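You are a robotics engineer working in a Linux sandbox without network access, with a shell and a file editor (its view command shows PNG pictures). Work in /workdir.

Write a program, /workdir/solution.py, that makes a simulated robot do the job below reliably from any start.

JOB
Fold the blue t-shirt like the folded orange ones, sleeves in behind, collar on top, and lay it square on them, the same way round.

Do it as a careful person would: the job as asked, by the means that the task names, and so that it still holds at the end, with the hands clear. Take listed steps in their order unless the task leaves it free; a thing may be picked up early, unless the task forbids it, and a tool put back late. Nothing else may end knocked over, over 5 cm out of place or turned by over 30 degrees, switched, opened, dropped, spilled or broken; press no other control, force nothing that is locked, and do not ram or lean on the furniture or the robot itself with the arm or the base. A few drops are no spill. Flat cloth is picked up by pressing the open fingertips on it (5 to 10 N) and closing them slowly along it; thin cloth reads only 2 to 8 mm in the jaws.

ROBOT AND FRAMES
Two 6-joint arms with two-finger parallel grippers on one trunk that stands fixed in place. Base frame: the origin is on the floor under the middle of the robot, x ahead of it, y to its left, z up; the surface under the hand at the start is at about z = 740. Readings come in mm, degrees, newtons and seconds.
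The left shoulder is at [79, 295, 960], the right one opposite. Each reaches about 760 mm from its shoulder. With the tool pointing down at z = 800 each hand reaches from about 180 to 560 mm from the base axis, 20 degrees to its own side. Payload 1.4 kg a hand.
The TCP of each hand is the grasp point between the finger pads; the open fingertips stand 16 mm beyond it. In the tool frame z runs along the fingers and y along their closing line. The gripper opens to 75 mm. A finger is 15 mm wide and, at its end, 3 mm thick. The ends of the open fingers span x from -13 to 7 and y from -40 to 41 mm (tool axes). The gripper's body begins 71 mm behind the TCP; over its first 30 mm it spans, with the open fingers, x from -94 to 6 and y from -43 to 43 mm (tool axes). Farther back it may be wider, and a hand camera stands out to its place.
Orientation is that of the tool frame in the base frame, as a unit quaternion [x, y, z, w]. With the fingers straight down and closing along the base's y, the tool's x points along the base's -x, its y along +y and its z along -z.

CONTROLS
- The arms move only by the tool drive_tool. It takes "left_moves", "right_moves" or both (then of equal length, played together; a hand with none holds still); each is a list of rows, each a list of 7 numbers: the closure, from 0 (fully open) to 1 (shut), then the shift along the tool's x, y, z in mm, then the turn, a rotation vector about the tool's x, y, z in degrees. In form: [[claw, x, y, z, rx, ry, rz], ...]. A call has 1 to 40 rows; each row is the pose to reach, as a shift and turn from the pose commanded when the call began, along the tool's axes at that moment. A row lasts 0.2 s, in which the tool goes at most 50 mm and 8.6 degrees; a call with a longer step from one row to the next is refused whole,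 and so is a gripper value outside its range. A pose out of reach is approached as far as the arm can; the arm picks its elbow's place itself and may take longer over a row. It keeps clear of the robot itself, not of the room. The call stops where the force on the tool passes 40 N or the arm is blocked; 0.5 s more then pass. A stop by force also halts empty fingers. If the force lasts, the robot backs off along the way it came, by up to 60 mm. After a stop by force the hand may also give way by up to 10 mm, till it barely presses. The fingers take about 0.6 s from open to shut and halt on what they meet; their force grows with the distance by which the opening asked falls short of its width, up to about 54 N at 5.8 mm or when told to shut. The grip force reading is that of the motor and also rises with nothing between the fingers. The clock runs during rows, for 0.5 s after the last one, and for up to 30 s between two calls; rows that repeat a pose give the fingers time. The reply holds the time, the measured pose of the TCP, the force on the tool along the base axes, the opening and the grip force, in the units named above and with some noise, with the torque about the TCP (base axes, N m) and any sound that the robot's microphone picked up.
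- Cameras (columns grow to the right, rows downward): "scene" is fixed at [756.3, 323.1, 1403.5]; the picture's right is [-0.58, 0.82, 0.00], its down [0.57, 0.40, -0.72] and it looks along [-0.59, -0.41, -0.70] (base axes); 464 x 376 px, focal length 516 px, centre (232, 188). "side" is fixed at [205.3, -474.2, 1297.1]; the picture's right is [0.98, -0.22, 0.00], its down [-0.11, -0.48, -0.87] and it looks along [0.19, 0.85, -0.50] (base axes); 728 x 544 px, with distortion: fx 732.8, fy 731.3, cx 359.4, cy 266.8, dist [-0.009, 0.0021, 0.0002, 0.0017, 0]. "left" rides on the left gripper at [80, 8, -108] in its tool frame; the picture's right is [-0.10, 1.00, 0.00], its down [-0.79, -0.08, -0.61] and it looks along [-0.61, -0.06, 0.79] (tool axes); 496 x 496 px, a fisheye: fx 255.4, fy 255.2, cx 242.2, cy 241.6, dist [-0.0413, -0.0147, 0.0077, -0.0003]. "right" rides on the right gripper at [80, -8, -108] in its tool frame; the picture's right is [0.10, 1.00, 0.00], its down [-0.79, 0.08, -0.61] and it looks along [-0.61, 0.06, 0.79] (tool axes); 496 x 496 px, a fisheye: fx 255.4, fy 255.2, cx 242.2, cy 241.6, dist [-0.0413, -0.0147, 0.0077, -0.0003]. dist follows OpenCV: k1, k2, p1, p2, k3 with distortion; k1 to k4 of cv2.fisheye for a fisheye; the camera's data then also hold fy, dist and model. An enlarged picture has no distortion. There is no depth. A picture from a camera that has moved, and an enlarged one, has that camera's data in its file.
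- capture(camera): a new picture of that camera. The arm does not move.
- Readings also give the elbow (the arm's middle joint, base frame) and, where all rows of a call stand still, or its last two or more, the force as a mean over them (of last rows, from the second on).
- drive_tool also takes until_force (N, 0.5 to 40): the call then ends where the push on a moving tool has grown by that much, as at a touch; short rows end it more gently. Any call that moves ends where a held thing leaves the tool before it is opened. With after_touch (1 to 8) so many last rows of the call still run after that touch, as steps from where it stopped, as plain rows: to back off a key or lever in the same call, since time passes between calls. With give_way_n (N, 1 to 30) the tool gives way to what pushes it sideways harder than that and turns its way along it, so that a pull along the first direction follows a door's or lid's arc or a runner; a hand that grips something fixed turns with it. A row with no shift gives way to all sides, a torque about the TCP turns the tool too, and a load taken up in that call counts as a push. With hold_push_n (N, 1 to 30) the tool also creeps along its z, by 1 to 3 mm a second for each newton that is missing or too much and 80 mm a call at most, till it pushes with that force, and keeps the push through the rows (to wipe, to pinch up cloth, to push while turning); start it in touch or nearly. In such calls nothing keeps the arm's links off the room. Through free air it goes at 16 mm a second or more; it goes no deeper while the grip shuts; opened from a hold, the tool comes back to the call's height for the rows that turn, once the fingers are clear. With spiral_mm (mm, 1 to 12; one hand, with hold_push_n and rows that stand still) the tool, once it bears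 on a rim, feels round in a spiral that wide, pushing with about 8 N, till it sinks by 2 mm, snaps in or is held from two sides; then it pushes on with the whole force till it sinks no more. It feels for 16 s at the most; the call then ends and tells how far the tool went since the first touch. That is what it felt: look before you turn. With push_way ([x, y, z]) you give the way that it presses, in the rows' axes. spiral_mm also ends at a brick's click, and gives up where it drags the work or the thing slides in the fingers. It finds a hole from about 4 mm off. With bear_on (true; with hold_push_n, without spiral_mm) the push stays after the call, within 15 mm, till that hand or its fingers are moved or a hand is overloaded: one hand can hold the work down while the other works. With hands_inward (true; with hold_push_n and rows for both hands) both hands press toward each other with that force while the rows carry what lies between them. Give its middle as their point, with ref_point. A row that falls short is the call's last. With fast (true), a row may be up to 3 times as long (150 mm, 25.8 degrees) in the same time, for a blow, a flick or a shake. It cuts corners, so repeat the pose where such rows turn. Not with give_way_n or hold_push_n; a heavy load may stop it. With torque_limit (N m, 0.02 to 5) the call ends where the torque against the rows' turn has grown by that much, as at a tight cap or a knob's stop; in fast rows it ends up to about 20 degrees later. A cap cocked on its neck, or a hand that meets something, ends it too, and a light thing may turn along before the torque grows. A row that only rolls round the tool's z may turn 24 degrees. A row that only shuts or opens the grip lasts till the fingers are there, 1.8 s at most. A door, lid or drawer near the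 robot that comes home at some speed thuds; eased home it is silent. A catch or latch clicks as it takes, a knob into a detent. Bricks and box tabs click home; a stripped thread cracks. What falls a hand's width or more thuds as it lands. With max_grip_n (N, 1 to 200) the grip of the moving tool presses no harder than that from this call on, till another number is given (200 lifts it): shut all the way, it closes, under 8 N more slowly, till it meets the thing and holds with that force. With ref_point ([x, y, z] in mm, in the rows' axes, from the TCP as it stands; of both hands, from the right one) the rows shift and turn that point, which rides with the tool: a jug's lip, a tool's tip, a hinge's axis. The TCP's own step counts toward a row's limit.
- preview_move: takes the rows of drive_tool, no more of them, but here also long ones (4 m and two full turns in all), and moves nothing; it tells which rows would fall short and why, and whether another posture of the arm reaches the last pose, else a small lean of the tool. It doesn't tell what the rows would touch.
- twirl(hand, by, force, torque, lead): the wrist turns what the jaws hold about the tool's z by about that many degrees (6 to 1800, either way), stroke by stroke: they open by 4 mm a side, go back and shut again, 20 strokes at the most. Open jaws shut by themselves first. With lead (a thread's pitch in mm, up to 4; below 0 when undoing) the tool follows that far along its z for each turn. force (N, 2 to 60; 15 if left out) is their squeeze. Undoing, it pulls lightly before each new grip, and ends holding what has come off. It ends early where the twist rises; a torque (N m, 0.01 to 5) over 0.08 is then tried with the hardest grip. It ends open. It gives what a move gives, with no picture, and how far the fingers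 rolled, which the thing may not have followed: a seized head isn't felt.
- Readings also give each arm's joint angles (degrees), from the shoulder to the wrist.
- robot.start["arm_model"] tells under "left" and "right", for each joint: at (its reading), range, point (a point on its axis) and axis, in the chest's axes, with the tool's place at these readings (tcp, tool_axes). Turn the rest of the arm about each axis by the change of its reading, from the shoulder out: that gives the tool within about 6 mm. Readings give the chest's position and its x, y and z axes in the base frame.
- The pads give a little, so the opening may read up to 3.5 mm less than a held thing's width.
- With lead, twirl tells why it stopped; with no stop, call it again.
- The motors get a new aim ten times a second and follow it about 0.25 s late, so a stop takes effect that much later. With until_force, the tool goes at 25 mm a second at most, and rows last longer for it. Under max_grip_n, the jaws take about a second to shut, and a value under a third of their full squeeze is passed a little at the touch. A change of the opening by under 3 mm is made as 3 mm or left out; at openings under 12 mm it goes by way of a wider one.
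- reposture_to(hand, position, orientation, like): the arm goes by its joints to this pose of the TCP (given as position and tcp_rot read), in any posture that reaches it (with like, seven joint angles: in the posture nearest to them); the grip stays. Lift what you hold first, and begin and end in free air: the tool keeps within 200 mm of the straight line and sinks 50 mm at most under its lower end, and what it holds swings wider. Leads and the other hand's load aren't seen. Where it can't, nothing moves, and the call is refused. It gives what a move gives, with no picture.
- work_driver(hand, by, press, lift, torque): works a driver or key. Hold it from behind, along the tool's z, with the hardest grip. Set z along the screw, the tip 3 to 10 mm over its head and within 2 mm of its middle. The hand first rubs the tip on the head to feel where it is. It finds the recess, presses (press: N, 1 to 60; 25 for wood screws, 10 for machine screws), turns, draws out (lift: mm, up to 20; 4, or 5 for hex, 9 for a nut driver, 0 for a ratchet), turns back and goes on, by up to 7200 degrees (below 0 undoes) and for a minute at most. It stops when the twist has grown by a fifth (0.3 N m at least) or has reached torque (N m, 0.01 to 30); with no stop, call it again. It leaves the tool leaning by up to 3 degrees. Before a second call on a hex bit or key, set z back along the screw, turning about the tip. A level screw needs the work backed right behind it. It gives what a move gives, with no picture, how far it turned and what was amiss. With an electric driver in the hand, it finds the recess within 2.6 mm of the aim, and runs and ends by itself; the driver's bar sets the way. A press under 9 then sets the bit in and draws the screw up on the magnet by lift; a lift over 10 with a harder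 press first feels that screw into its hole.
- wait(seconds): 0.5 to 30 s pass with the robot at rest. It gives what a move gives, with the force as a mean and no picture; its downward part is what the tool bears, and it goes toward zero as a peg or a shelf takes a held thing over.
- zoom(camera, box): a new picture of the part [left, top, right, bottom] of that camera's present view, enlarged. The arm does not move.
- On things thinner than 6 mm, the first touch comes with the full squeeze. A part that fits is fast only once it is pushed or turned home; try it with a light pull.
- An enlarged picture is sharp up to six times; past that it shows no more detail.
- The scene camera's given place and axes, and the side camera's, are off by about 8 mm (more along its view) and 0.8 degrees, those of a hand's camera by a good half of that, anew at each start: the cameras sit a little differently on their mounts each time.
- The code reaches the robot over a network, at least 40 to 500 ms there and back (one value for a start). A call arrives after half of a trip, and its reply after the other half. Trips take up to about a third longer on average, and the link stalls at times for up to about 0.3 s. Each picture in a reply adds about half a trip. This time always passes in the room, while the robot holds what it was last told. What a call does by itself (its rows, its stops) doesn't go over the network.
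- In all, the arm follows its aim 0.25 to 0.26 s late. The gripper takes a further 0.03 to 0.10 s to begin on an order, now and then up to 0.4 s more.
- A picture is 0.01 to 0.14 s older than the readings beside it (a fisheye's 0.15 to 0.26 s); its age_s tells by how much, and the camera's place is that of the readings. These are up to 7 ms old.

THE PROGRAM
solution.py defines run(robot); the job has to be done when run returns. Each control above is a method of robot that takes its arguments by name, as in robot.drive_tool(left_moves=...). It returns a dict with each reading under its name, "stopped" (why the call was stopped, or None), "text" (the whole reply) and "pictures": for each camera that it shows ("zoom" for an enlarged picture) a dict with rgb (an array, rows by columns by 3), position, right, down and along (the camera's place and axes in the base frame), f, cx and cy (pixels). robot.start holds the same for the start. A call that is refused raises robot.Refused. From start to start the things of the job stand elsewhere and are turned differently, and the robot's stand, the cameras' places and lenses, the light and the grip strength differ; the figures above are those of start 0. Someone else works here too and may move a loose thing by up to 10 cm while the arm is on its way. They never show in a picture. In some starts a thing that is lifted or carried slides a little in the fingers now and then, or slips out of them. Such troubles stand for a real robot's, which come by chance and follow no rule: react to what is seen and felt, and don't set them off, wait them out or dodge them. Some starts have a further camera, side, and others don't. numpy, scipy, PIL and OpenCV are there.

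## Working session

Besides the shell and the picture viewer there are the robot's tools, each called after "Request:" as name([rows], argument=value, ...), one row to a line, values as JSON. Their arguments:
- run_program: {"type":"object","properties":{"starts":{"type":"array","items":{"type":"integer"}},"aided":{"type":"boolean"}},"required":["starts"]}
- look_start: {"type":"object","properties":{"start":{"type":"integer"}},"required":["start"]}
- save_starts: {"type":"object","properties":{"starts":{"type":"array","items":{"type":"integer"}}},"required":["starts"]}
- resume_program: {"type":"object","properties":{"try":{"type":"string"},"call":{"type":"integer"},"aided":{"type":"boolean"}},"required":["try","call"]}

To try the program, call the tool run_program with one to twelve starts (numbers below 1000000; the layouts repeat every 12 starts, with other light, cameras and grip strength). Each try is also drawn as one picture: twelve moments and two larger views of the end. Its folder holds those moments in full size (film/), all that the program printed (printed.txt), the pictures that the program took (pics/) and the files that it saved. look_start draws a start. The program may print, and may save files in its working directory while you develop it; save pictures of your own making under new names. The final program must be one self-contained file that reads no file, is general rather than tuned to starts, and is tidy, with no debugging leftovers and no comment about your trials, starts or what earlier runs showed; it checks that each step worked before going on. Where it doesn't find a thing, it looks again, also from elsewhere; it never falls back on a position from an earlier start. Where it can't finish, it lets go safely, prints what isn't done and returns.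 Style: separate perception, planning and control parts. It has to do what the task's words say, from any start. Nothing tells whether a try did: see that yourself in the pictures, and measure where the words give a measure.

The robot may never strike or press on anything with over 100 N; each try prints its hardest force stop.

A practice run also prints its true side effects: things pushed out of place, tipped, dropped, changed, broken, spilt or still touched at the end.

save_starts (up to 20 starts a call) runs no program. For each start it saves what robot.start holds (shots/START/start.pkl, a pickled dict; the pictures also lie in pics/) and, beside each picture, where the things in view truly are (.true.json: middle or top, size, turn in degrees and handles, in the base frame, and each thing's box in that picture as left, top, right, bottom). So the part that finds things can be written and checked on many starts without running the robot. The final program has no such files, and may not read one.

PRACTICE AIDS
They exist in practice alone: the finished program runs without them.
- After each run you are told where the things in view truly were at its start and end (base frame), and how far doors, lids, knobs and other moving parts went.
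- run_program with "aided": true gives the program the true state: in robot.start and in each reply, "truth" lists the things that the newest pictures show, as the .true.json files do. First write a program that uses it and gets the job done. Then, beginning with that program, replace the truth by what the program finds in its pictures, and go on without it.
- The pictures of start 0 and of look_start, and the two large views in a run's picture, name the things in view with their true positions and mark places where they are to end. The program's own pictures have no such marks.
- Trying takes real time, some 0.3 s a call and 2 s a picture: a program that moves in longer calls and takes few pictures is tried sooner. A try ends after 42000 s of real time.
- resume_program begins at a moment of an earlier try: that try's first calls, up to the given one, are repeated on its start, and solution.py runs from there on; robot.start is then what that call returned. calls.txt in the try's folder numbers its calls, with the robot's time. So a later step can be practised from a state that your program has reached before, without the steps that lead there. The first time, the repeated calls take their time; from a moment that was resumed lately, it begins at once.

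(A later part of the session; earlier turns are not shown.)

View /tmp/m.png

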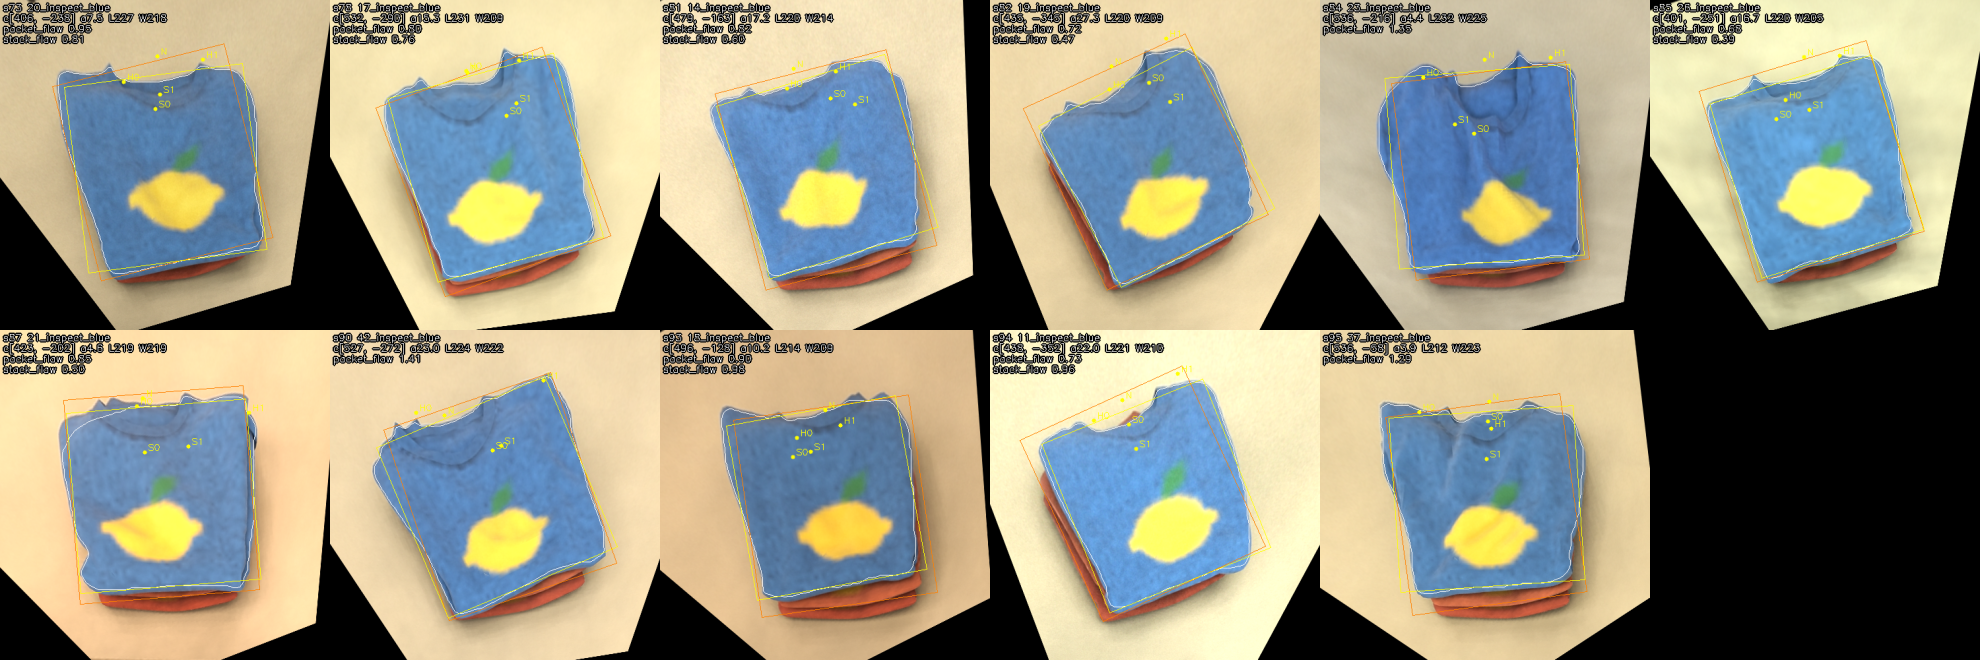

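```bash
cd /workdir; wc src/*.py; cat src/h_job.py
```

```text
   177    910   6672 src/a_base.py
   297   1499  13710 src/b_vision.py
   138    727   6668 src/c_survey.py
   181   1025   8584 src/c_tshirt.py
   290   1957  15566 src/d_plan.py
   274   1704  13599 src/e_legs.py
   202   1094   9369 src/f_pile.py
   548   4046  31489 src/f_steps.py
    98    416   4346 src/g_control.py
   347   1671  16935 src/h_job.py
  2552  15049 126938 total


# ======================================================================================
# The job. Each step looks whether the one before it worked, acts, and names the step that follows.
# ======================================================================================

MAX_STEPS = 66  # after so many the shirt is not spread again
LAST_STEPS = 14  # so many more may finish what is begun
STEPS_TO_REFOLD = 12
FLARE = 15.0  # by so much the folded shirt gets narrower as it is carried to the pile
PILE_RIM = np.array([6.0, 8.0])  # by so much the rounded pile is longer and wider than it looks


class Job:
    def __init__(self, robot):
        self.calibration = Calibration(robot.start)
        self.arms = Arms(robot, self.calibration)
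        self.space = self.arms.space
        self.planner = self.laid = self.pile_home = self.stacked = None
        self.whereabouts = np.array([450.0, 0.0])
        self.random = np.random.default_rng(0)
        self.creep = FOLD_CREEP
        self.steps, self.lays, self.tried, self.pushed = 0, 0, [], False
        self.undone = "the blue shirt is not folded"

    def do(self):
        self.get_bearings()
        self.go_on(self.spread)
        if self.pile_astray:
            self.steps = MAX_STEPS
            self.go_on(self.restore)

    def go_on(self, step):
        """Take step after step. One that fails is tried again with more care, and at last given up for an earlier one."""
        failures = 0
        while step and self.steps < MAX_STEPS + LAST_STEPS * (step not in (self.fetch, self.spread)):
            self.steps += 1
            self.space.caution = 7.0 * (failures % 3)
            try:
                step, failures = step(), 0
            except (Failure, self.arms.robot.Refused) as trouble:
                print(f"{step.__name__}: {trouble}")
                self.set_down()
                failures += 1
                if failures % 3 == 0 and step != self.restore:
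                    step = self.fetch if step == self.spread else self.spread

    @property
    def tolerance(self):
        """How large a flaw is let pass on the way: more as the chances to do better run out."""
        return np.interp(self.steps, [MAX_STEPS / 3, MAX_STEPS], [1.0, 1.3])

    def varied(self, hold):
        """The hold at a cost that keeps the job from going round in circles."""
        if hold.kind == "outline":
            return replace(hold, cost=hold.cost + np.clip(0.1 * (len(self.tried) - 5), 0, 0.5) * self.random.uniform(-1, 1))
        return replace(hold, cost=hold.cost + 0.6 * max(self.tried[-5:].count(hold.kind) - 1, 0))

    # ---- Looking ----

    def take_pictures(self, poses):
        with self.arms.route() as route:
            route.move({hand: poses.get(hand, survey_pose(hand, self.whereabouts)) for hand in HANDS}, QUICK)
            route.pause(2)
        return [self.arms.picture(hand) for hand in poses]

    def sweep(self):
        return [picture for joints in SWEEP
                for picture in self.take_pictures({hand: pose_at(hand, np.array(joints, float)) for hand in HANDS})]

    def search(self, colour, heights, pictures=None):
        """Roughly where the garment of this colour is, from the picture of a sweep that shows it best."""
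        surveys = [Survey([picture], self.calibration.table, colour, heights) for picture in pictures or self.sweep()]
        found = [survey for survey in surveys if survey.found]
        if not found:
            raise Failure(f"nothing {colour.__name__} is on the table")
        return max(found, key=lambda survey: survey.plumpness + 0.3 * survey.face_up).centre

    def get_bearings(self):
        pictures = self.sweep()
        if self.calibration.fit(pictures) < 0.6 and self.calibration.fit(self.sweep()) < 0.4:
            raise Failure("the table's edges are not clear")
        self.arms.take_bearings()
        pictures = [self.calibration.locate(picture) for picture in pictures]
        self.whereabouts = self.search(Picture.blue, FLAT, pictures)
        self.look_at_pile(self.search(Picture.orange, PILED, pictures))

    def survey(self, poses, colour, heights):
        pictures = self.take_pictures(poses)
        survey = Survey(pictures, self.calibration.table, colour, heights)
        if survey.found:
            outline = at_height(survey.outline, heights[-1])
            pictures = [self.arms.picture(picture.hand, picture.box_around(outline)) for picture in pictures]
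            survey = Survey(pictures, self.calibration.table, colour, heights)
        return survey

    def overlook(self, place):
        near = min(HANDS, key=lambda hand: norm(place - shoulder(hand)[:2]))
        return {near: overlook_pose(self.space, near, place)}

    def look_at_pile(self, place):
        for _ in range(3):
            survey = self.survey(self.overlook(place), Picture.orange, PILED)
            if survey.found and survey.face_up and (not survey.cut_off or norm(survey.centre - place) < 25):
                seen = Rectangle.around(survey.outline).facing(survey.centre - survey.print_centre)
                self.space.pile = Rectangle(seen.centre, seen.angle, *PILE_RIM + [seen.length, seen.width])
                if not self.pushed:
                    self.pile_home = self.space.pile
                self.planner = Planner(self.space, self.pile_home)
                return
            place = survey.centre if survey.found else self.search(Picture.orange, PILED)
        raise Failure("the pile of orange shirts was not found")

    def look_at_shirt(self, heights=FLAT):
        for attempt in range(3):
            poses = {} if heights == STACKED else {hand: survey_pose(hand, self.whereabouts) for hand in HANDS}
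            if attempt == 1 or not poses:
                poses.update(self.overlook(self.whereabouts))
            survey = self.survey(poses, Picture.blue, heights)
            self.whereabouts = survey.centre if survey.found else self.search(Picture.blue, FLAT)
            if survey.found and (attempt == 2 or not survey.cut_off):
                return survey
        raise Failure("the blue shirt was not found")

    # ---- Handling ----

    def pinch(self, poses, width, slide=(0.0, 0.0)):
        with self.arms.route() as route:
            add_pinch(route, poses, width, slide)
        if not all(self.arms.holds_cloth(hand) for hand in poses):
            raise Failure("a pinch came up empty")

    def pull_taut(self, span, height):
        """Spread the hands till they lag behind their aim; returns the length of the cloth between them."""
        gap = span.gap
        while span.gap - gap < 24 and span.gap < 600:
            span = span.moved(wider=55)
            try:
                with self.arms.route() as route:
                    route.move(span.poses(self.space, height), BRISK)
                    route.pause(1)
            except Unreachable:
                break
            gap = norm(self.arms.pose("left")[:3] - self.arms.pose("right")[:3])
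        return gap - 8

    def tow(self, tow):
        self.pinch({tow.hand: tow.pose}, NARROW, -(GRIP - 3) * heading(tow.stops[0][2]))
        with self.arms.route() as route:
            add_tow(route, tow.hand, tow.stops)
        self.whereabouts = tow.stops[-1][0] - 100 * heading(tow.stops[-1][2])

    def shove(self, shove):
        """Drag the pile by its top; or feel for the table beside it, and push along the table."""
        hand, add_legs, rise = shove.pusher.hand, add_drag, 0.0
        if isinstance(shove.pusher, Pusher):
            with self.arms.route() as route:
                add_probe(route, hand, backed(shove.poses[0]), shove.pusher.width)
            add_legs, rise = add_shove, np.clip(self.arms.pose(hand)[2] - TABLE_Z, -14, 3) - 1
        self.space.pile, self.pushed = None, True
        try:
            with self.arms.route(rise) as route:
                add_legs(route, hand, shove.poses)
        finally:
            self.space.pile = shove.end

    def set_down(self):
        """After a mishap: lay on the table whatever still hangs from the hands, open the jaws and lift them."""
        for attempt in range(4):
            self.arms.take_bearings()
            holding = [hand for hand in HANDS if self.arms.holds_cloth(hand) and self.arms.pose(hand)[2] > TABLE_Z + 100]
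            try:
                with self.arms.route() as route:
                    route.jaws([hand for hand in HANDS if hand not in holding], OPENING)
                    route.pause(2)
                    if len(holding) == 2 and attempt == 0:
                        add_plain_lay(route, self.planner.home)
                    elif holding:
                        add_lowering(route, holding[-1], self.planner.home.span)
                    route.move({hand: lifted(route.end(hand), max(TABLE_Z + 130 - route.end(hand)[2], 0)) for hand in HANDS}, BRISK)
                if holding:
                    self.whereabouts = self.planner.home.span.moved(150).middle
                return
            except Failure as trouble:
                print(f"letting go: {trouble}")
        self.arms.open_jaws()

    @property
    def pile_astray(self):
        return self.pushed and misplacement(self.space.pile, self.pile_home) > 1.5

    # ---- Steps ----

    def fetch(self, survey=None):
        """One hand takes the shirt by a corner and lays it where both hands reach it."""
        hand, pose = self.planner.fetching(survey or self.look_at_shirt(STACKED if self.stacked else FLAT))
        self.laid = self.stacked = None
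        self.undone, self.whereabouts = "the blue shirt is not folded", self.planner.home.span.moved(70).middle
        with self.arms.route() as route:
            route.move({OTHER[hand]: parked(OTHER[hand])}, QUICK)
        self.pinch({hand: pose}, WIDE)
        with self.arms.route() as route:
            route.shift([hand], [0, 0, 60], BRISK)
            add_lowering(route, hand, self.planner.home.span)
        return self.spread

    def spread(self, survey=None):
        """Hang the shirt from both hands, shake it and lay it out; from a fold line, this makes the first long fold."""
        survey = survey or self.look_at_shirt()
        if self.space.pile.outside(survey.outline).min() < -25:
            return self.fetch(survey)
        shoves = self.planner.clearing(Rectangle.around(survey.outline))
        if shoves:
            self.shove(shoves[0])
            self.look_at_pile(self.space.pile.centre)
            return self.spread
        lie = Lie(survey, self.laid)
        plan = self.planner.spreading(lie, [self.varied(hold) for hold in possible_holds(lie, self.laid, self.creep)], self.arms.row)
        if not plan:
            return self.fetch(survey)
        hold, poses, lay = plan
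        self.tried.append(hold.kind)
        self.pinch(poses, hold.width)
        counts = 1 + self.laid.times_held(hold.spots) if self.laid else (1, 1)
        self.laid, thicknesses, height = None, [self.arms.opening(hand) for hand in HANDS], hold.hang + 70
        with self.arms.route() as route:
            hanging = add_hanging(route, lay, height)
        if hold.slack:
            hanging = replace(hanging, gap=self.pull_taut(hanging, height) - 10)
            lay = self.planner.widened(lay, hold, hanging.gap + 10, self.arms.row)
        with contextlib.suppress(Unreachable), self.arms.route() as route:
            route.move(hanging.poses(self.space, height), BRISK)
            add_shakes(route, hanging, height)
        with self.arms.route() as route:
            add_lay(route, lay.span, lay.travel, hold.hang, 8 if hold.lengthwise else 13, stroke=hold.stroke)
        self.laid = Laid(hold.kind, [lay.span.place(hand) for hand in HANDS], thicknesses,
                         np.sign(lay.travel) * heading(lay.span.angle), counts)
        self.whereabouts = lay.span.moved(0.45 * lay.travel).middle
        return self.tuck if hold.collar else self.spread

    def tuck(self):
        """Fold the second side in behind, which leaves a strip."""
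        survey = self.look_at_shirt()
        off, fold = second_fold(Lie(survey, self.laid), self.tolerance)
        self.creep = np.clip(self.creep - 0.5 * off, FOLD_CREEP - 20, FOLD_CREEP + 20)
        if fold is None:
            return self.spread(survey)
        poses, way = self.planner.tucking(*fold)
        self.pinch(poses, NARROW, GRIP * fold[1])
        self.laid = None
        with self.arms.route() as route:
            add_tuck(route, Span.held_by(poses), way)
        self.tried = []
        return self.halve

    def halve(self):
        """Lift the strip by its middle and lay it with the lower half underneath."""
        survey = self.look_at_shirt(FOLDED)
        strip = survey.face_up and survey.frame(survey.print_centre - survey.centre)
        if not strip or strip_flaw(survey, strip) > self.tolerance:
            return self.spread(survey)
        waist = cross_section(survey, strip, strip.length / 2 - FOLDED_LENGTH * min(strip.length / 462, 1))
        plan = self.planner.halving(waist.moved(wider=-2 * SIDE_INSET), strip.width + 15, self.arms.row)
        if not plan:
            self.tow(self.planner.haul(strip, (0, 180), lambda moved: self.planner.halving_cost(moved.centre, moved.angle)))
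            return self.halve
        poses, lay = plan
        self.pinch(poses, WIDE)
        with self.arms.route() as route:
            add_halving(route, lay)
        self.whereabouts, self.lays = lay.span.moved(HALF_HANG / 2).middle, 0
        return self.stack

    def stack(self):
        """Push the pile to where both hands reach over it, and lay the folded shirt on it."""
        survey = self.look_at_shirt(FOLDED)
        packet = survey.face_up and survey.frame(survey.centre - survey.print_centre)
        flared = replace(self.space.pile, width=self.space.pile.width + FLARE)
        if not packet or packet_flaw(survey, packet, flared) > 1.3 * self.tolerance:
            return self.spread(survey)
        self.undone = "the folded blue shirt is not on the pile"
        self.look_at_pile(self.space.pile.centre)
        shoves = self.planner.berthing(packet)
        if shoves:
            self.shove(shoves[0])
            return self.stack
        return self.lay_on_pile(survey, packet)

    def lay_on_pile(self, survey, packet):
        fold, chest = (cross_section(survey, packet, along - packet.length / 2) for along in (GRIP + 8, 175))
        poses = self.planner.stacking(fold.moved(wider=-2 * SIDE_INSET))
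        self.pinch(poses, NARROW, (GRIP - 3) * packet.along)
        held = Span.held_by({hand: self.arms.pose(hand) for hand in HANDS})
        held = replace(held, floor=self.space.ground(packet.centre), toes=stacking_toes(held, chest.gap - fold.gap))
        self.stacked = None
        with self.arms.route() as route:
            add_stacking(route, held, *self.planner.pile_lay(packet, held))
        self.lays += 1
        return self.inspect

    def look_at_stack(self):
        """See the shirt on the pile; the pile under it has moved as the shirt has."""
        self.whereabouts = self.space.pile.centre
        survey = self.look_at_shirt(STACKED)
        packet = survey.frame(self.space.pile.along)
        self.stacked = self.stacked or (self.space.pile, packet)
        self.space.pile = self.stacked[0].carried(self.stacked[1], packet)
        return survey, packet

    def inspect(self):
        """See whether the shirt is neat and lies square on the pile; if it is only askew, lay it again."""
        survey, packet = self.look_at_stack()
        if not survey.face_up or packet_flaw(survey, packet, self.space.pile) > 1:
            self.undone = "the blue shirt is not neatly folded"
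        elif stack_flaw(survey, self.space.pile) > 1:
            self.undone = "the blue shirt does not lie square on the pile"
            if self.lays < 3:
                return self.lay_on_pile(survey, packet)
        else:
            self.undone = None
        return self.restore

    def restore(self):
        """Push the pile back to where it stood. If the shirt on it will not do, begin again."""
        if self.stacked:
            garment = None
            self.look_at_stack()
        else:
            garment = Rectangle.around(self.look_at_shirt().outline)
            self.look_at_pile(self.space.pile.centre)
        shoves = self.pushed and self.planner.homing(garment)
        if shoves:
            self.shove(shoves[0])
            return self.restore
        return self.fetch if self.undone and self.steps < MAX_STEPS - STEPS_TO_REFOLD else None


def run(robot):
    job = Job(robot)
    try:
        job.do()
    except (Failure, robot.Refused) as trouble:
        print(f"Gave up: {trouble}")
    job.set_down()
    print(f"Not done: {job.undone}." if job.undone else "The blue shirt lies folded on the pile.")
    if job.pile_astray:
        print("Not done: the pile is not back where it stood.")
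```

```bash
cd /workdir; sed -n 1,330p src/f_steps.py
```

```text
# ======================================================================================
# Planning: where to take hold of the shirt, and where to lay it
# ======================================================================================

# Distances of the two long folds from the shirt's middle. They are made narrow, as they spread while the shirt hangs.
HEM_FOLD, TOP_FOLD = 101.0, 95.0
FOLD_CREEP = np.array([6.0, 1.0])  # as a rule, a fold that is laid down comes to lie so far inside its pinches
SEAM, SLEEVE = 153.0, 200.0  # distances of other lines by which the shirt hangs straight
WING_HANG = 240.0  # how far it then hangs below its middle
HEM_HANG = 455.0  # how far it hangs from the corners of its hem
INSET = 20.0  # of a pinch from the cloth's edge
SIDE_INSET = 34.0  # of the pinches across the strip: they have to take the sides that are folded in
ACROSS_GAP = 120.0  # what that leaves between the hands
STACKING_COST = 1.5  # at most, for the pile to count as within reach of both hands
TURNABOUT_COST = 3.0  # of a shirt that has to be hung by its hem to get its collar to the other side
CROWDING_COST = 3.0  # at most, for it to count as out of the way


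@dataclass
class Hold:
    """Two spots by which to hang the shirt, one for each hand."""
    kind: str
    cost: float = 0.0
    spots: np.ndarray = None
    closings: tuple = None
    upright: float = 0.0  # how surely the first spot is on the hem and the second above it; negative the other way round
    hang: float = 440.0
    body: np.ndarray = None  # in a lengthwise hold, the way from the held line to the shirt's middle
    slack: bool = True  # whether there may be cloth to pull out between the spots
    collar: str = None  # the hand at that end, if laying the shirt down makes the first long fold

    @property
    def lengthwise(self):
        return self.kind in ("seam", "fold")

    @property
    def width(self):
        return NARROW if self.lengthwise else WIDE

    @property
    def stroke(self):
        return 0.0 if self.kind == "hem" else STROKE

    def trail(self, face_up):
        """Whether the shirt is to trail ahead of the hands (1) or toward the robot (-1), from where they have more room."""
        if self.lengthwise:
            return np.sign(self.body @ heading(Span.between(*self.spots).angle)) * (1 if face_up else -1)
        return -1 if self.kind == "hem" else 1

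    @property
    def upper_hand(self):
        return "right" if self.upright > 0 else "left"

    def swapped(self):
        return replace(self, spots=self.spots[::-1], closings=self.closings[::-1], upright=-self.upright)


def along_line(kind, cost, ends, out, body, slack=True):
    """The hold at the ends of a line from the hem to the top edge, which lies `out` from the shirt's middle."""
    way = unit(ends[1] - ends[0])
    return Hold(kind, cost, ends + np.outer([INSET, -INSET], way), (bearing(way) + 90,) * 2, 1.0, WING_HANG + out, body, slack)


def lengthwise_holds(lie, creep):
    """Along a fold line or a side seam: hung from these, the rest of the shirt falls straight. A shirt that has to
    be turned over is held near its seam, since what is outside the hands falls over its front."""
    fold = (HEM_FOLD + creep[0], TOP_FOLD + creep[1])
    lines = [(side, hem, top) for side in (1, -1) for hem in (fold[0], SEAM, max(lie.hem_corner(side) - INSET, 60))
             for top in (fold[1], SEAM, SLEEVE)]
    for side, hem, top in lines:
        ends, misses = lie.line(side * hem, side * top)
        on_fold = (hem, top) == fold
        if norm(ends[1] - ends[0]) > 280:
            cost = 1.5 * (not on_fold if lie.survey.face_up else top < SEAM) + 0.7 * (top == SLEEVE) + abs(top - hem) / 120
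            cost += (np.maximum(misses - 8, 0) / [12 if on_fold else 45, 18]).sum()
            cost += 4.5 * (1 - lie.wing(side)) + max(650 - lie.trust, 0) / 150
            yield along_line("fold" if on_fold else "seam", cost, ends, (hem + 3 * top) / 4, -side * lie.spread.across,
                             misses.max() > 15 or not on_fold)


def flank_holds(survey, laid):
    """A shirt that was laid down by its hem lies narrow, with its side seams running on from where it was held. Its
    shoulders may be too near to be pinched at their very edge."""
    doubt = np.interp(survey.area, [105e3, 125e3], [1.5, 0.0])
    for (end, other), inward, short in itertools.product((laid.ends, laid.ends[::-1]), (0.0, 25.0), (0.0, 20.0, 45.0, 70.0)):
        way = unit(400 * laid.trail + inward * unit(other - end))
        ends = end + (survey.shape.stretch(end, way) - [0, short])[:, None] * way
        if norm(ends[1] - ends[0]) > 280:
            cost = 1.5 + doubt + inward / 50 + short / 50 + max(370 - norm(ends[1] - ends[0]), 0) / 40
            yield along_line("seam", cost, ends, SEAM, unit(other - end))


def corner_hold(kind, cost, corners, upright=0.0):
    return Hold(kind, cost, np.array([corner.tip + 26 * corner.inward for corner in corners]),
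                tuple(bearing(corner.inward) + 90 for corner in corners), upright)


def hem_holds(survey, laid):
    """By both corners of the hem: from there all of the shirt falls open. A corner that was held may only look like one."""
    for corners in itertools.permutations(survey.corners(), 2):
        doubt = hem_doubt(survey, *corners)
        if laid:
            doubt += (1.5 if laid.kind == "outline" else 0.5) * sum(laid.depth(corner.tip) < 90 for corner in corners)
        if doubt < 8:
            yield replace(corner_hold("hem", 2.6 + doubt / 3 + max(doubt - 4, 0) / 3, corners), hang=HEM_HANG)


def corner_worths(corners, laid):
    """How likely each corner of the outline is one of the shirt's own: it is sharp and thin, or it hung lowest."""
    worths = np.clip((np.array([corner.sharpness for corner in corners]) - 50) / 90, 0, 1)
    if laid:
        tips = np.array([corner.tip for corner in corners])
        for end, thickness in zip(laid.ends, laid.thicknesses):
            worths += (norm(tips - end) < 80) * np.interp(thickness, [4.0, 6.0], [0.2, -0.3])
        worths = np.maximum(worths, 1.3 * (laid.depth(tips) / max(laid.depth(tips).max(), 120)) ** 4)
    return worths


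def corner_roles(lie, laid, tips):
    """How surely each tip is a corner of the hem, how surely a sleeve, and on which side of the shirt it is. Hung by
    its diagonal between hands wide apart, the shirt has one sleeve lowest, and far from the other."""
    depths = laid.depth(tips) if laid and laid.kind == "outline" and laid.gap > 415 else 0 * tips[:, 0]
    if depths.max() > 150 and lie.spread.score < 560:
        sides = (tips - np.mean(laid.ends, 0)) @ left_of(laid.trail)
        sleeves = (depths == depths.max()) | (laid.times_held(tips) > 0) & (sides * sides[depths.argmax()] < 0)
        return 0 * depths, 1.0 * sleeves, sides
    own = lie.spread.own(tips)
    hems, sleeves = (lie.known * np.clip(1.4 - norm(np.c_[abs(own[:, 0]), own[:, 1]] - point) / reach, 0, 1)
                     for point, reach in ((HEM_CORNER, 80), (SLEEVE_TIP, 130)))
    return hems, sleeves, own[:, 0]


def outline_holds(lie, laid):
    """By two corners of the outline with little cloth beyond their line; best are a corner of the hem and the tip of
    the sleeve above it, or both sleeves."""
    corners, cloth = lie.survey.corners(), lie.survey.grid.points[lie.survey.mask][::9]
    tips, worths = np.array([corner.tip for corner in corners]), corner_worths(corners, laid)
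    hems, sleeves, sides = corner_roles(lie, laid, tips)
    by_sleeves = np.interp(lie.survey.area, [112e3, 124e3], [-0.5, 0.8])
    for i, j in itertools.combinations(np.argsort(sleeves - hems), 2):
        apart, one_side = norm(tips[i] - tips[j]), sides[i] * sides[j] > 0
        beyond = 0.5 - abs(np.mean((cloth - tips[i]) @ left_of(tips[j] - tips[i]) > 0) - 0.5)
        cost = (np.interp(apart, [130, 230, 330, 400, 600], [9.5, 8.0, 7.0, 7.0, 7.4]) - worths[i] - worths[j]
                + (-1.2 if one_side else 1.2) * hems[i] * sleeves[j]
                + np.interp(sleeves[i] * sleeves[j], [0, 1], [3 * beyond, by_sleeves]))
        if apart > 130:
            yield corner_hold("outline", cost, (corners[i], corners[j]), one_side * hems[i] * sleeves[j])


def possible_holds(lie, laid, creep):
    """All holds. Those along the edge that was held last cost more, as it has not been shaken out, and so do those
    at a spot that has been held time after time."""
    holds = [*outline_holds(lie, laid), *hem_holds(lie.survey, laid)]
    if laid and lie.survey.area > 105e3 and laid.kind == "hem":
        holds += flank_holds(lie.survey, laid)
    elif lie.known:
        holds += lengthwise_holds(lie, creep)
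    if not laid:
        return holds
    return [replace(hold, cost=hold.cost + 1.8 * (laid.depth(hold.spots).max() < 90)
                    + 0.3 * np.square(np.maximum(laid.times_held(hold.spots) - 1, 0)).sum()) for hold in holds]


def second_fold(lie, tolerance):
    """How far out the first long fold has come to lie, and the spots and the way to the body for the second one.
    Nothing of that where the shirt does not lie well, and no second fold if the first is too far off."""
    if not (lie.known and lie.survey.face_up):
        return np.zeros(2), None
    side, heights = max((1, -1), key=lie.wing), np.linspace(40, 400, 10)
    edge = np.array([lie.survey.shape.stretch(lie.spread.on_table((0, v)), -side * lie.spread.across)[1] for v in heights])
    line = np.polyfit(heights, edge, 1)
    off = np.polyval(line, [0, top_edge(TOP_FOLD)]) - [HEM_FOLD, TOP_FOLD]
    ends, misses = lie.line(*side * ([HEM_FOLD, TOP_FOLD] - off))
    flaws = [abs(edge - np.polyval(line, heights)).max() / 14, lie.panel_flaw(-side * 75, side * 115) / 18, misses.max() / 22,
             (1 - lie.wing(side)) / 0.35, (PRINT_AREA - lie.survey.print_area) / 1800]
    print('flaws', np.round(flaws, 2), *np.round(off))  # DEV
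    if max(flaws) > tolerance:
        return np.zeros(2), None
    spots = ends + np.outer([INSET, -INSET], unit(ends[1] - ends[0]))
    return off, (spots, -side * lie.spread.across) if max(abs(off) / [26, 17]) < tolerance else None


def cross_section(survey, box, along):
    """The span from edge to edge of the garment, `along` from its box's middle."""
    right, left = np.median([survey.shape.stretch(box.point(along + step, 0), left_of(box.along)) for step in (0, 15, 30)], 0)
    return Span(box.point(along, (right + left) / 2), box.angle, left - right)


def across_pinch(space, span, scoop=False):
    """The cost and the poses of pinching there, the hands facing each other and a little ahead. To scoop up a fold,
    they slide onto it."""
    spots, sides = [span.place(hand) for hand in HANDS], np.array([1.0, -1.0])
    if space.calibration.table.outside(spots).max() > -20:
        return np.inf, None
    if scoop:
        return space.together(spots, span.angle + 15 * sides, 10, span.angle - 75 * sides, GRIP * heading(span.angle), (20, 20))
    return space.together(spots, span.angle + 5 * sides, 15, tilts=(20, 20))


@functools.lru_cache(None)
def across_cost(calibration, x, y, up):
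    return across_pinch(Space(calibration), Span(np.array([x, y]), up, ACROSS_GAP - 8))[0]


def halving_toes(held):
    """Hung by its middle, the strip flares toward the collar. A skew pinch narrows one half and widens the other."""
    return np.interp(held.skews, [-10, 0, 20], [32, 24, 18])


def stacking_toes(held, flare):
    """Hung by its fold, the shirt flares more than it did; here a skew pinch narrows both halves."""
    return np.clip(15 + flare / 2 - held.skews, 0, 30)


def overreach(spans, ahead):
    """The cost of holding cloth aloft so far ahead of the spans: a stretched arm cannot turn its fingers inward."""
    return sum(np.maximum(norm(spans.place(hand, ahead) - shoulder(hand)[:2]) - 660, 0) / 55 for hand in HANDS) ** 2


def swept(spans, trail, hang):
    """The part of the table that the cloth and the fingers pass over in a lay."""
    return Rectangle(spans.moved(trail * (hang / 2 - 35)).middle, spans.angle, hang + 70, max(spans.gap, 0.85 * hang) + 50)


def trailed(way, pull, distance, box):
    """Which way a garment's edge leads once it has been drawn so far in the direction `pull`."""
    arm = box.length / 2 - GRIP / 2
    pivot = arm + (box.length ** 2 + box.width ** 2) / (13 * arm)
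    return pull + 2 * np.degrees(np.arctan(np.tan(np.radians(wrap(way - pull)) / 2) * np.exp(-distance / pivot)))


@dataclass
class Lay:
    """Where the hands end when they lay the cloth, and how far ahead of that they begin."""
    span: Span
    travel: float
    cost: float


@dataclass
class Tow:
    """One hand's pinch on an edge, and the stops through which it draws it."""
    hand: str
    pose: np.ndarray
    stops: list


class Planner:
    """Chooses poses and places so that each step is in reach and leaves the next one in reach."""

    def __init__(self, space, pile_home):
        self.space, self.table, self.pile_home = space, space.calibration.table, pile_home
        self.one_push, self.two_pushes, self.one_drag = (PileMover(space.calibration, *means)
                                                         for means in ((PUSHERS, 1), (PUSHERS, 2), (DRAGGERS, 1)))
        self.reach = functools.partial(holding_reach, space.calibration)

    def home(self):
        """A good place to lay the shirt, however it is held."""
        return self.lay(Hold("outline"), 400.0, 1)

    def collar_hand(self):
        """The side on which the collar has to lie for the folds; as a rule that toward the robot's middle."""
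        def cost(hand):
            lays = [self.lay(Hold("fold", hang=WING_HANG + TOP_FOLD, collar=hand), 425.0, trail) for trail in (1, -1)]
            return np.mean([min(lay.cost, 7) for lay in lays]) + SIDE[hand] * self.home.span.middle[1] / 300

        return min(HANDS, key=cost)

    def handicap(self, hold):
        """The cost of a hold that leaves the collar on the other side."""
        return (hold.upper_hand != self.collar_hand) * abs(hold.upright) * TURNABOUT_COST * (3 if hold.kind == "fold" else 1)

    @staticmethod
    def _spans(gap, turns, step):
        angle, x, y = (a.ravel() for a in np.meshgrid(turns, np.arange(80.0, 720, step), np.arange(-640.0, 641, step)))
        return Span(np.c_[x, y], angle, gap)

    def _lay_costs(self, spans, trail, hang, yaws, give=55.0, stroke=STROKE):
        """For each span, the cost and the travel of laying there; `yaws` gives a hand's choice of yaws at a place, and
        the travel may fall short by about `give`."""
        def cost(height, ahead):
            return sum(self.reach(hand, height).cost(place, *yaws(hand, place))
                       for hand in HANDS for place in [spans.place(hand, trail * ahead)])

        travels = hang + np.array([25.0, 0, -25, -55, -90, -130])
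        starts = np.array([cost(50 * round(hang / 50 + 0.4), travel) + ((hang + 25 - travel) / give) ** 2
                           + (np.maximum(10 - SHELF.outside(spans.moved(trail * travel).middle), 0) / 60) ** 2 for travel in travels])
        cloth = Rectangle(spans.moved(trail * 0.37 * hang).middle, spans.angle, 0.84 * hang, spans.gap + 30)
        costs = cost(12, 0) + cost(12, -20 - stroke) + starts.min(0) + overhang(self.table, cloth.corners()).sum(0)
        if self.space.pile:
            costs += crowding(swept(spans, trail, hang), self.space.pile)
        return costs, trail * travels[starts.argmin(0)]

    def _pinch_costs(self, spans, *closings):
        return sum(self.reach(hand, 0).cost(place, *(closing + turn for closing in closings for turn in (90, -90)))
                   + 4 * overhang(self.table, place, 25) for hand in HANDS for place in [spans.place(hand)])

    def _sequels(self, hold, spans, trail):
        """Where the hands may pinch next after a lay at these spans, with the play that they have there and a cost."""
        if hold.kind == "hem":
            across = spans.angle + 90 * SIDE[self.collar_hand]
            return [(Span(spans.place(hand, 5 - gap / 2), across, gap), 30, (410 - gap) / 35) for hand in HANDS for gap in (410, 385, 360)]
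        if hold.kind == "seam" and self.handicap(hold):
            hem = spans.moved(wider=10).place(OTHER[hold.upper_hand], 140 * trail)
            return [(Span(hem, spans.angle + turn, 290), 60, 0.0) for turn in (90, -90)]
        if hold.lengthwise:
            beyond = hold.hang - SLEEVE_TIP[0] + TOP_FOLD - (15 if hold.collar else 0)
            return [(spans.moved(trail * beyond, 425 - spans.gap), 0, 0.0)]
        return [(spans.moved(trail * 300, 320 - spans.gap), 60, 0.0)]

    def lay(self, hold, gap, trail):
        """Where to lay the held shirt so that the hold which is likely to follow is in reach."""
        spans = self._spans(gap, np.arange(-60.0, 61, 5), 20)
        costs, travels = self._lay_costs(spans, trail, hold.hang, lambda hand, place: (
            (spans.angle + 90, spans.angle - 90) if hold.lengthwise else [outward(hand, place)]),
            {"fold": 20.0, "hem": 25.0}.get(hold.kind, 55.0), hold.stroke)
        sequels = self._sequels(hold, spans, trail)
        reaches = np.array([extra + self._pinch_costs(after, *(after.angle + np.c_[-play:play + 1:30])) for after, play, extra in sequels])
        costs += (0.3 if hold.kind == "outline" else 1.0) * reaches.min(0)

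        def closeness(i):
            """What it costs besides that the arms come close to each other in the next pinch."""
            if hold.collar:
                middle = spans.pick(i).moved(trail * (TOP_FOLD - GRIP)).middle
                return min(self.halving_cost(middle, spans.angle[i] + 90 * SIDE[hold.collar]), 7.0)
            if len(sequels) == 1:
```

```bash
cd /workdir; sed -n 331,700p src/f_steps.py
```

```text
                return 0.0
            return min(cheapest(reaches[:, i] - reaches[:, i].min(), lambda k: self._pinch_cost(sequels[k][0].pick(i), sequels[k][1]) / 3, 3)[1], 4.0)

        index, cost = cheapest(costs, closeness, 1500 if hold.collar else 100)
        return Lay(spans.pick(index), travels[index], cost)

    def _pinch_cost(self, span, play):
        """The cost of both hands pinching at this span, with some room for the cloth lying a little elsewhere."""
        return np.mean([min(self.space.together([span.place(hand, off) for hand in HANDS], [span.angle] * 2, play)[0], 12)
                        for off in (-18, 18)])

    def spreading(self, lie, holds, start):
        """The best of these holds that is in reach, the poses that pinch it, and its lay."""
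        holds = [either for hold in holds for either in (hold, hold.swapped())]
        costs = [hold.cost + self.handicap(hold) for hold in holds]
        plan = functools.lru_cache(None)(lambda i: self._hanging(holds[i], lie.survey.face_up, start))
        index, cost = cheapest(costs, lambda i: plan(i)[0] / 5, 400) if holds else (0, np.inf)
        return plan(index)[1] if cost < np.inf else None

    def _hanging(self, hold, face_up, start):
        """The effort of taking this hold and of laying the shirt down from it, and the plan for that."""
        span, play = Span.between(*hold.spots), {"fold": 20, "seam": 40}.get(hold.kind, 60)
        if abs(wrap(span.angle)) > 125 or not self.space.together(hold.spots, hold.closings, play)[1]:
            return np.inf, None
        hold = replace(hold, collar=hold.upper_hand if hold.kind == "fold" and face_up else None)
        lay = self.lay(hold, max(span.gap + 8, hold.slack * (290 if hold.kind == "hem" else 400)), hold.trail(face_up))
        turn = wrap(lay.span.angle - span.angle)
        wishes = [outward(hand, lay.span.place(hand, min(lay.travel / 2, 0))) for hand in HANDS]
        if hold.lengthwise:
            wishes = [wish + wrap(lay.span.angle + 90 - wish, 180) for wish in wishes]
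        effort, poses = self.space.together(hold.spots, hold.closings, play, np.array(wishes) - turn)
        if not poses:
            return np.inf, None
        limit = 105 if hold.lengthwise else np.interp(span.gap, [150, 250], [25, 50])
        yaws = [natural_yaw(hand, lay.span.place(hand), poses[hand][YAW] + turn, 130) - lay.span.angle for hand in HANDS]
        lay.span = replace(lay.span, yaws=yaws, limit=limit)
        route = Route(self.space, start)
        add_pinch(route, poses, hold.width)
        add_hanging(route, lay, hold.hang + 70)
        add_lay(route, lay.span, lay.travel, hold.hang, 12, stroke=hold.stroke)
        return effort + abs(turn) / 90 if route.possible() else np.inf, (hold, poses, lay)

    def widened(self, lay, hold, gap, start):
        """The lay anew for a shirt that has been pulled out to `gap`; a slacker one if the arms have no room for that."""
        for slack, limit in itertools.product((0, 20, 50), (lay.span.limit, lay.span.limit / 2)):
            found = self.lay(hold, gap - slack, np.sign(lay.travel))
            found.span = replace(found.span, yaws=lay.span.yaws, limit=limit)
            route = Route(self.space, start)
            add_lay(route, found.span, found.travel, hold.hang, 8, stroke=hold.stroke)
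            if route.possible():
                break
        return found

    def fetching(self, survey):
        """The hand that best reaches a corner of the outline, and its pose there."""
        options = [(cost - corner.sharpness / 60, hand, pose) for corner in survey.corners() for hand in HANDS
                   for stance in [self.space.stance(hand, corner.tip + 32 * corner.inward, bearing(corner.inward) + 90, 60)]
                   for cost, pose in zip(stance.costs[:1], stance.poses)]
        if not options:
            raise Unreachable("the shirt is out of reach")
        return min(options, key=lambda option: option[0])[1:]

    def tucking(self, spots, body):
        """The poses that pinch the second long fold, and which way of their span the body lies."""
        ways = [self.space.together(spots[order] + GRIP * body, [bearing(body)] * 2, 20, slide=GRIP * body)
                for order in ([0, 1], [1, 0]) if abs(wrap(Span.between(*spots[order]).angle)) < 110]
        _, poses = min(ways, key=lambda way: way[0])
        if not poses:
            raise Unreachable("the second long fold is out of reach")
        return poses, np.sign(body @ heading(Span.held_by(poses).angle))

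    def halving_cost(self, middle, up):
        """The cost of pinching across a strip at `middle`, with some room for it lying a little elsewhere."""
        return max(across_cost(self.space.calibration, *20 * np.round((middle + off * heading(up + 90)) / 20), 5 * round(wrap(up) / 5))
                   for off in (-12, 12))

    def halving(self, span, width, start):
        """The poses that pinch across the strip at this span, and its lay; nothing if that is out of reach."""
        _, poses = across_pinch(self.space, span)
        if not poses:
            return None
        lay = self.packet_lay(Span.held_by(poses), width)
        route = Route(self.space, start)
        add_pinch(route, poses, WIDE)
        add_halving(route, lay)
        return (poses, lay) if route.possible() else None

    def packet_lay(self, held, width):
        """Where to lay the shirt that hangs by its middle, so that both hands can take it to the pile from there."""
        spans = self._spans(held.gap + TAUT, np.arange(-100.0, 101, 5), 20)
        spans = replace(spans, yaws=held.yaws, tilts=held.tilts, toes=halving_toes(held))
        yaws = dict(zip(HANDS, held.yaws))
        costs, travels = self._lay_costs(spans, 1, HALF_HANG, lambda hand, place: [
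            natural_yaw(hand, place, spans.angle + yaws[hand], spans.limit)])
        for hand in HANDS:
            off = wrap(spans.angle + yaws[hand] - outward(hand, spans.place(hand)))
            costs += (np.maximum(abs(off) - spans.limit, 0) / 25) ** 2
        costs += overreach(spans, travels)
        packets = Rectangle(spans.moved(HALF_HANG - FOLDED_LENGTH / 2).middle, spans.angle, FOLDED_LENGTH, width)
        near = np.nonzero(costs < costs.min() + 8)[0]
        folds = spans.pick(near)
        crowded = Space(self.space.calibration, replace(self.berth, length=self.berth.length + 40, width=self.berth.width + 40))
        costs = (costs[near] + np.minimum(self._inward_cost(folds, 0, 10, -GRIP - 15), 8)
                 + (wrap(folds.angle - self.berth.angle) / 60) ** 2 + crowding(packets.pick(near), self.berth, 50))

        def tightness(index):
            poses = folds.pick(index).poses(self.space, 15)
            pickup, _ = across_pinch(crowded, replace(folds.pick(index).moved(-5), gap=held.gap), scoop=True)
            return max(8 - self.space.margins(np.array([poses[hand] for hand in HANDS])).min(), 0) ** 2 / 16 + min(pickup, 8)

        index, cost = cheapest(costs, tightness, 400)
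        return Lay(folds.pick(index), travels[near[index]], cost)

    def _hitch_cost(self, hand, hitch, way):
        return np.maximum(*(self.reach(hand, 0).cost(hitch + out * heading(way), way + 90, way - 90) for out in (0, GRIP)))

    def _inward_cost(self, spans, height, *aheads):
        """The cost of both hands standing at the spans, and ahead of them, with their fingers sloping toward each other."""
        return sum(np.max([self.reach(hand, height).cost(spans.place(hand, ahead), spans.angle - 90 * SIDE[hand],
                                                   spans.angle - 70 * SIDE[hand]) for ahead in aheads], 0) for hand in HANDS)

    def stacking_cost(self, piles):
        """The cost of laying the folded shirt on a pile that stands there."""
        spans = Span(piles.point(FOLDED_LENGTH / 2 - HALF_HANG, 0), piles.angle, ACROSS_GAP + TAUT)
        return np.sqrt(overreach(spans, HALF_HANG)) + np.minimum(
            self._inward_cost(spans, PILE_HEIGHT + 15, 0, -NARROW)
            + self._inward_cost(spans, PILE_HEIGHT + HALF_HANG + 25, HALF_HANG + 5), 5)

    def _shoves(self, goal_cost, garment, way_back):
        """The pushes that leave the bare pile well placed, and where one of the movers `way_back` can bring it home from."""
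        def return_cost(end):
            cost = np.inf
            for mover in way_back:
                cost = cost if cost < 7 else min(cost, mover.homing(end, self.pile_home)[0])
            return 0.6 * max(cost - 4, 0)

        return min((mover.plan(self.space.pile, goal_cost, garment, return_cost) for mover in (self.two_pushes, self.one_drag)),
                   key=lambda plan: plan[0])[1]

    def clearing(self, garment):
        """The pushes that take the pile from where the shirt is best spread, if it is much in the way."""
        free = Planner(Space(self.space.calibration), None).home
        if self.home.cost < free.cost + CROWDING_COST:
            return []
        return self._shoves(lambda piles: 4 * np.sqrt(crowding(piles, swept(free.span, 1, free.travel + 90), 10)), garment,
                            (self.one_drag, self.one_push))

    def berthing(self, garment):
        """The pushes to where both hands reach over the pile, even if it ends a little off."""
        def cost(piles):
            return 2 * sum(self.stacking_cost(replace(piles, centre=piles.point(8, 8 * side), angle=piles.angle + 5 * side))
                           for side in (1, -1))

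        in_reach = self.stacking_cost(self.space.pile) < STACKING_COST
        return [] if in_reach else self._shoves(cost, garment, (self.one_push, self.two_pushes))

    def homing(self, garment):
        """The pushes that bring the pile home. With no garment beside it, the shirt lies on it, and it is not dragged."""
        movers = (self.two_pushes, self.one_drag) if garment else (self.two_pushes,)
        return min((mover.homing(self.space.pile, self.pile_home, garment) for mover in movers), key=lambda plan: plan[0])[1]

    def berth(self):
        """Where the pile will stand once both hands reach over it; the far end of their reach is left for the shirt."""
        pile, spans = self.space.pile, self._spans(0.0, np.arange(-60.0, 61, 15), 20)
        packets = Rectangle(spans.middle, spans.angle, pile.length + 40, pile.width + 40)
        costs = (self.stacking_cost(packets) + 2 * overhang(self.table, packets.corners(), -15).sum(0) + crowding(packets, pile)
                 - norm(packets.centre - pile.centre) / 300)
        shoves = self.berthing(packets.pick(costs.argmin()))
        return shoves[-1].goal if shoves else self.space.pile

    def stacking(self, fold):
        """The poses that pinch the folded shirt at this fold."""
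        _, poses = across_pinch(self.space, fold, scoop=True)
        if not poses:
            raise Unreachable("the folded shirt is out of reach")
        return poses

    def pile_lay(self, packet, held):
        """The lay that brings the shirt, pinched at this span, square onto the pile; and how far it hangs."""
        pile, along = self.space.pile, packet.local(held.middle)[0]
        span = replace(held, middle=pile.point(along + 5, 0), angle=pile.angle, floor=PILE_HEIGHT)
        hang = packet.length / 2 - along
        return Lay(span.moved(wider=TAUT), hang + 5, 0.0), hang

    def haul(self, garment, edges, next_cost):
        """The straight tow along the table, by one of these edges, that leaves the garment best for the next step."""
        options = []
        for turn in edges:
            box = leading_with(garment, turn)
            arm = box.length / 2 - GRIP
            hitch = box.point(arm, 0)
            off, distance = (a.ravel() for a in np.meshgrid(np.arange(-90.0, 91, 7.5), np.arange(30.0, 451, 30)))
            costs = distance / 300 + (off / 60) ** 2
            for share in (0.5, 1.0):
                end = hitch + share * distance[:, None] * heading(box.angle + off)
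                way = trailed(box.angle, box.angle + off, share * distance, box)
                moved = Rectangle(end - arm * heading(way), way, box.length, box.width)
                costs += crowding(moved, self.space.pile) / 2 + 2 * overhang(self.table, moved.corners(), 0).sum(0)
            costs += np.maximum(35 - self.space.pile.outside(end + 70 * heading(way)), 0) / 6
            for hand in HANDS:
                reach = (self._hitch_cost(hand, hitch[None], box.angle)
                         + self.reach(hand, 12).cost(end + 55 * heading(way), *(way + np.array([[60], [90], [120], [-60], [-90], [-120]]))))
                index, cost = cheapest(costs + reach, lambda i: next_cost(leading_with(moved.pick(i), -turn)))
                options.append((cost, hand, hitch, box.angle, off[index], distance[index], box))
        cost, hand, hitch, way, off, distance, box = min(options, key=lambda option: option[0])
        if cost == np.inf:
            raise Unreachable("the shirt cannot be drawn to where both hands reach it")
        return self._tow(hand, [(hitch + run * heading(way + off), 16.0, trailed(way, way + off, run, box))
                                for run in distance * np.array([0, 0.1, 0.4, 0.7, 1])])

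    def _tow(self, hand, stops):
        (hitch, _, way), (end, _, last_way) = stops[0], stops[-1]
        wish = outward(hand, (hitch + end) / 2) - wrap(last_way - way) / 2
        stance = self.space.stance(hand, hitch, way, 20, wish + wrap(way + 90 - wish, 180), -GRIP * heading(way))
        if not len(stance.costs):
            raise Unreachable("the edge of the shirt is out of reach")
        return Tow(hand, stance.poses[0], stops)
```

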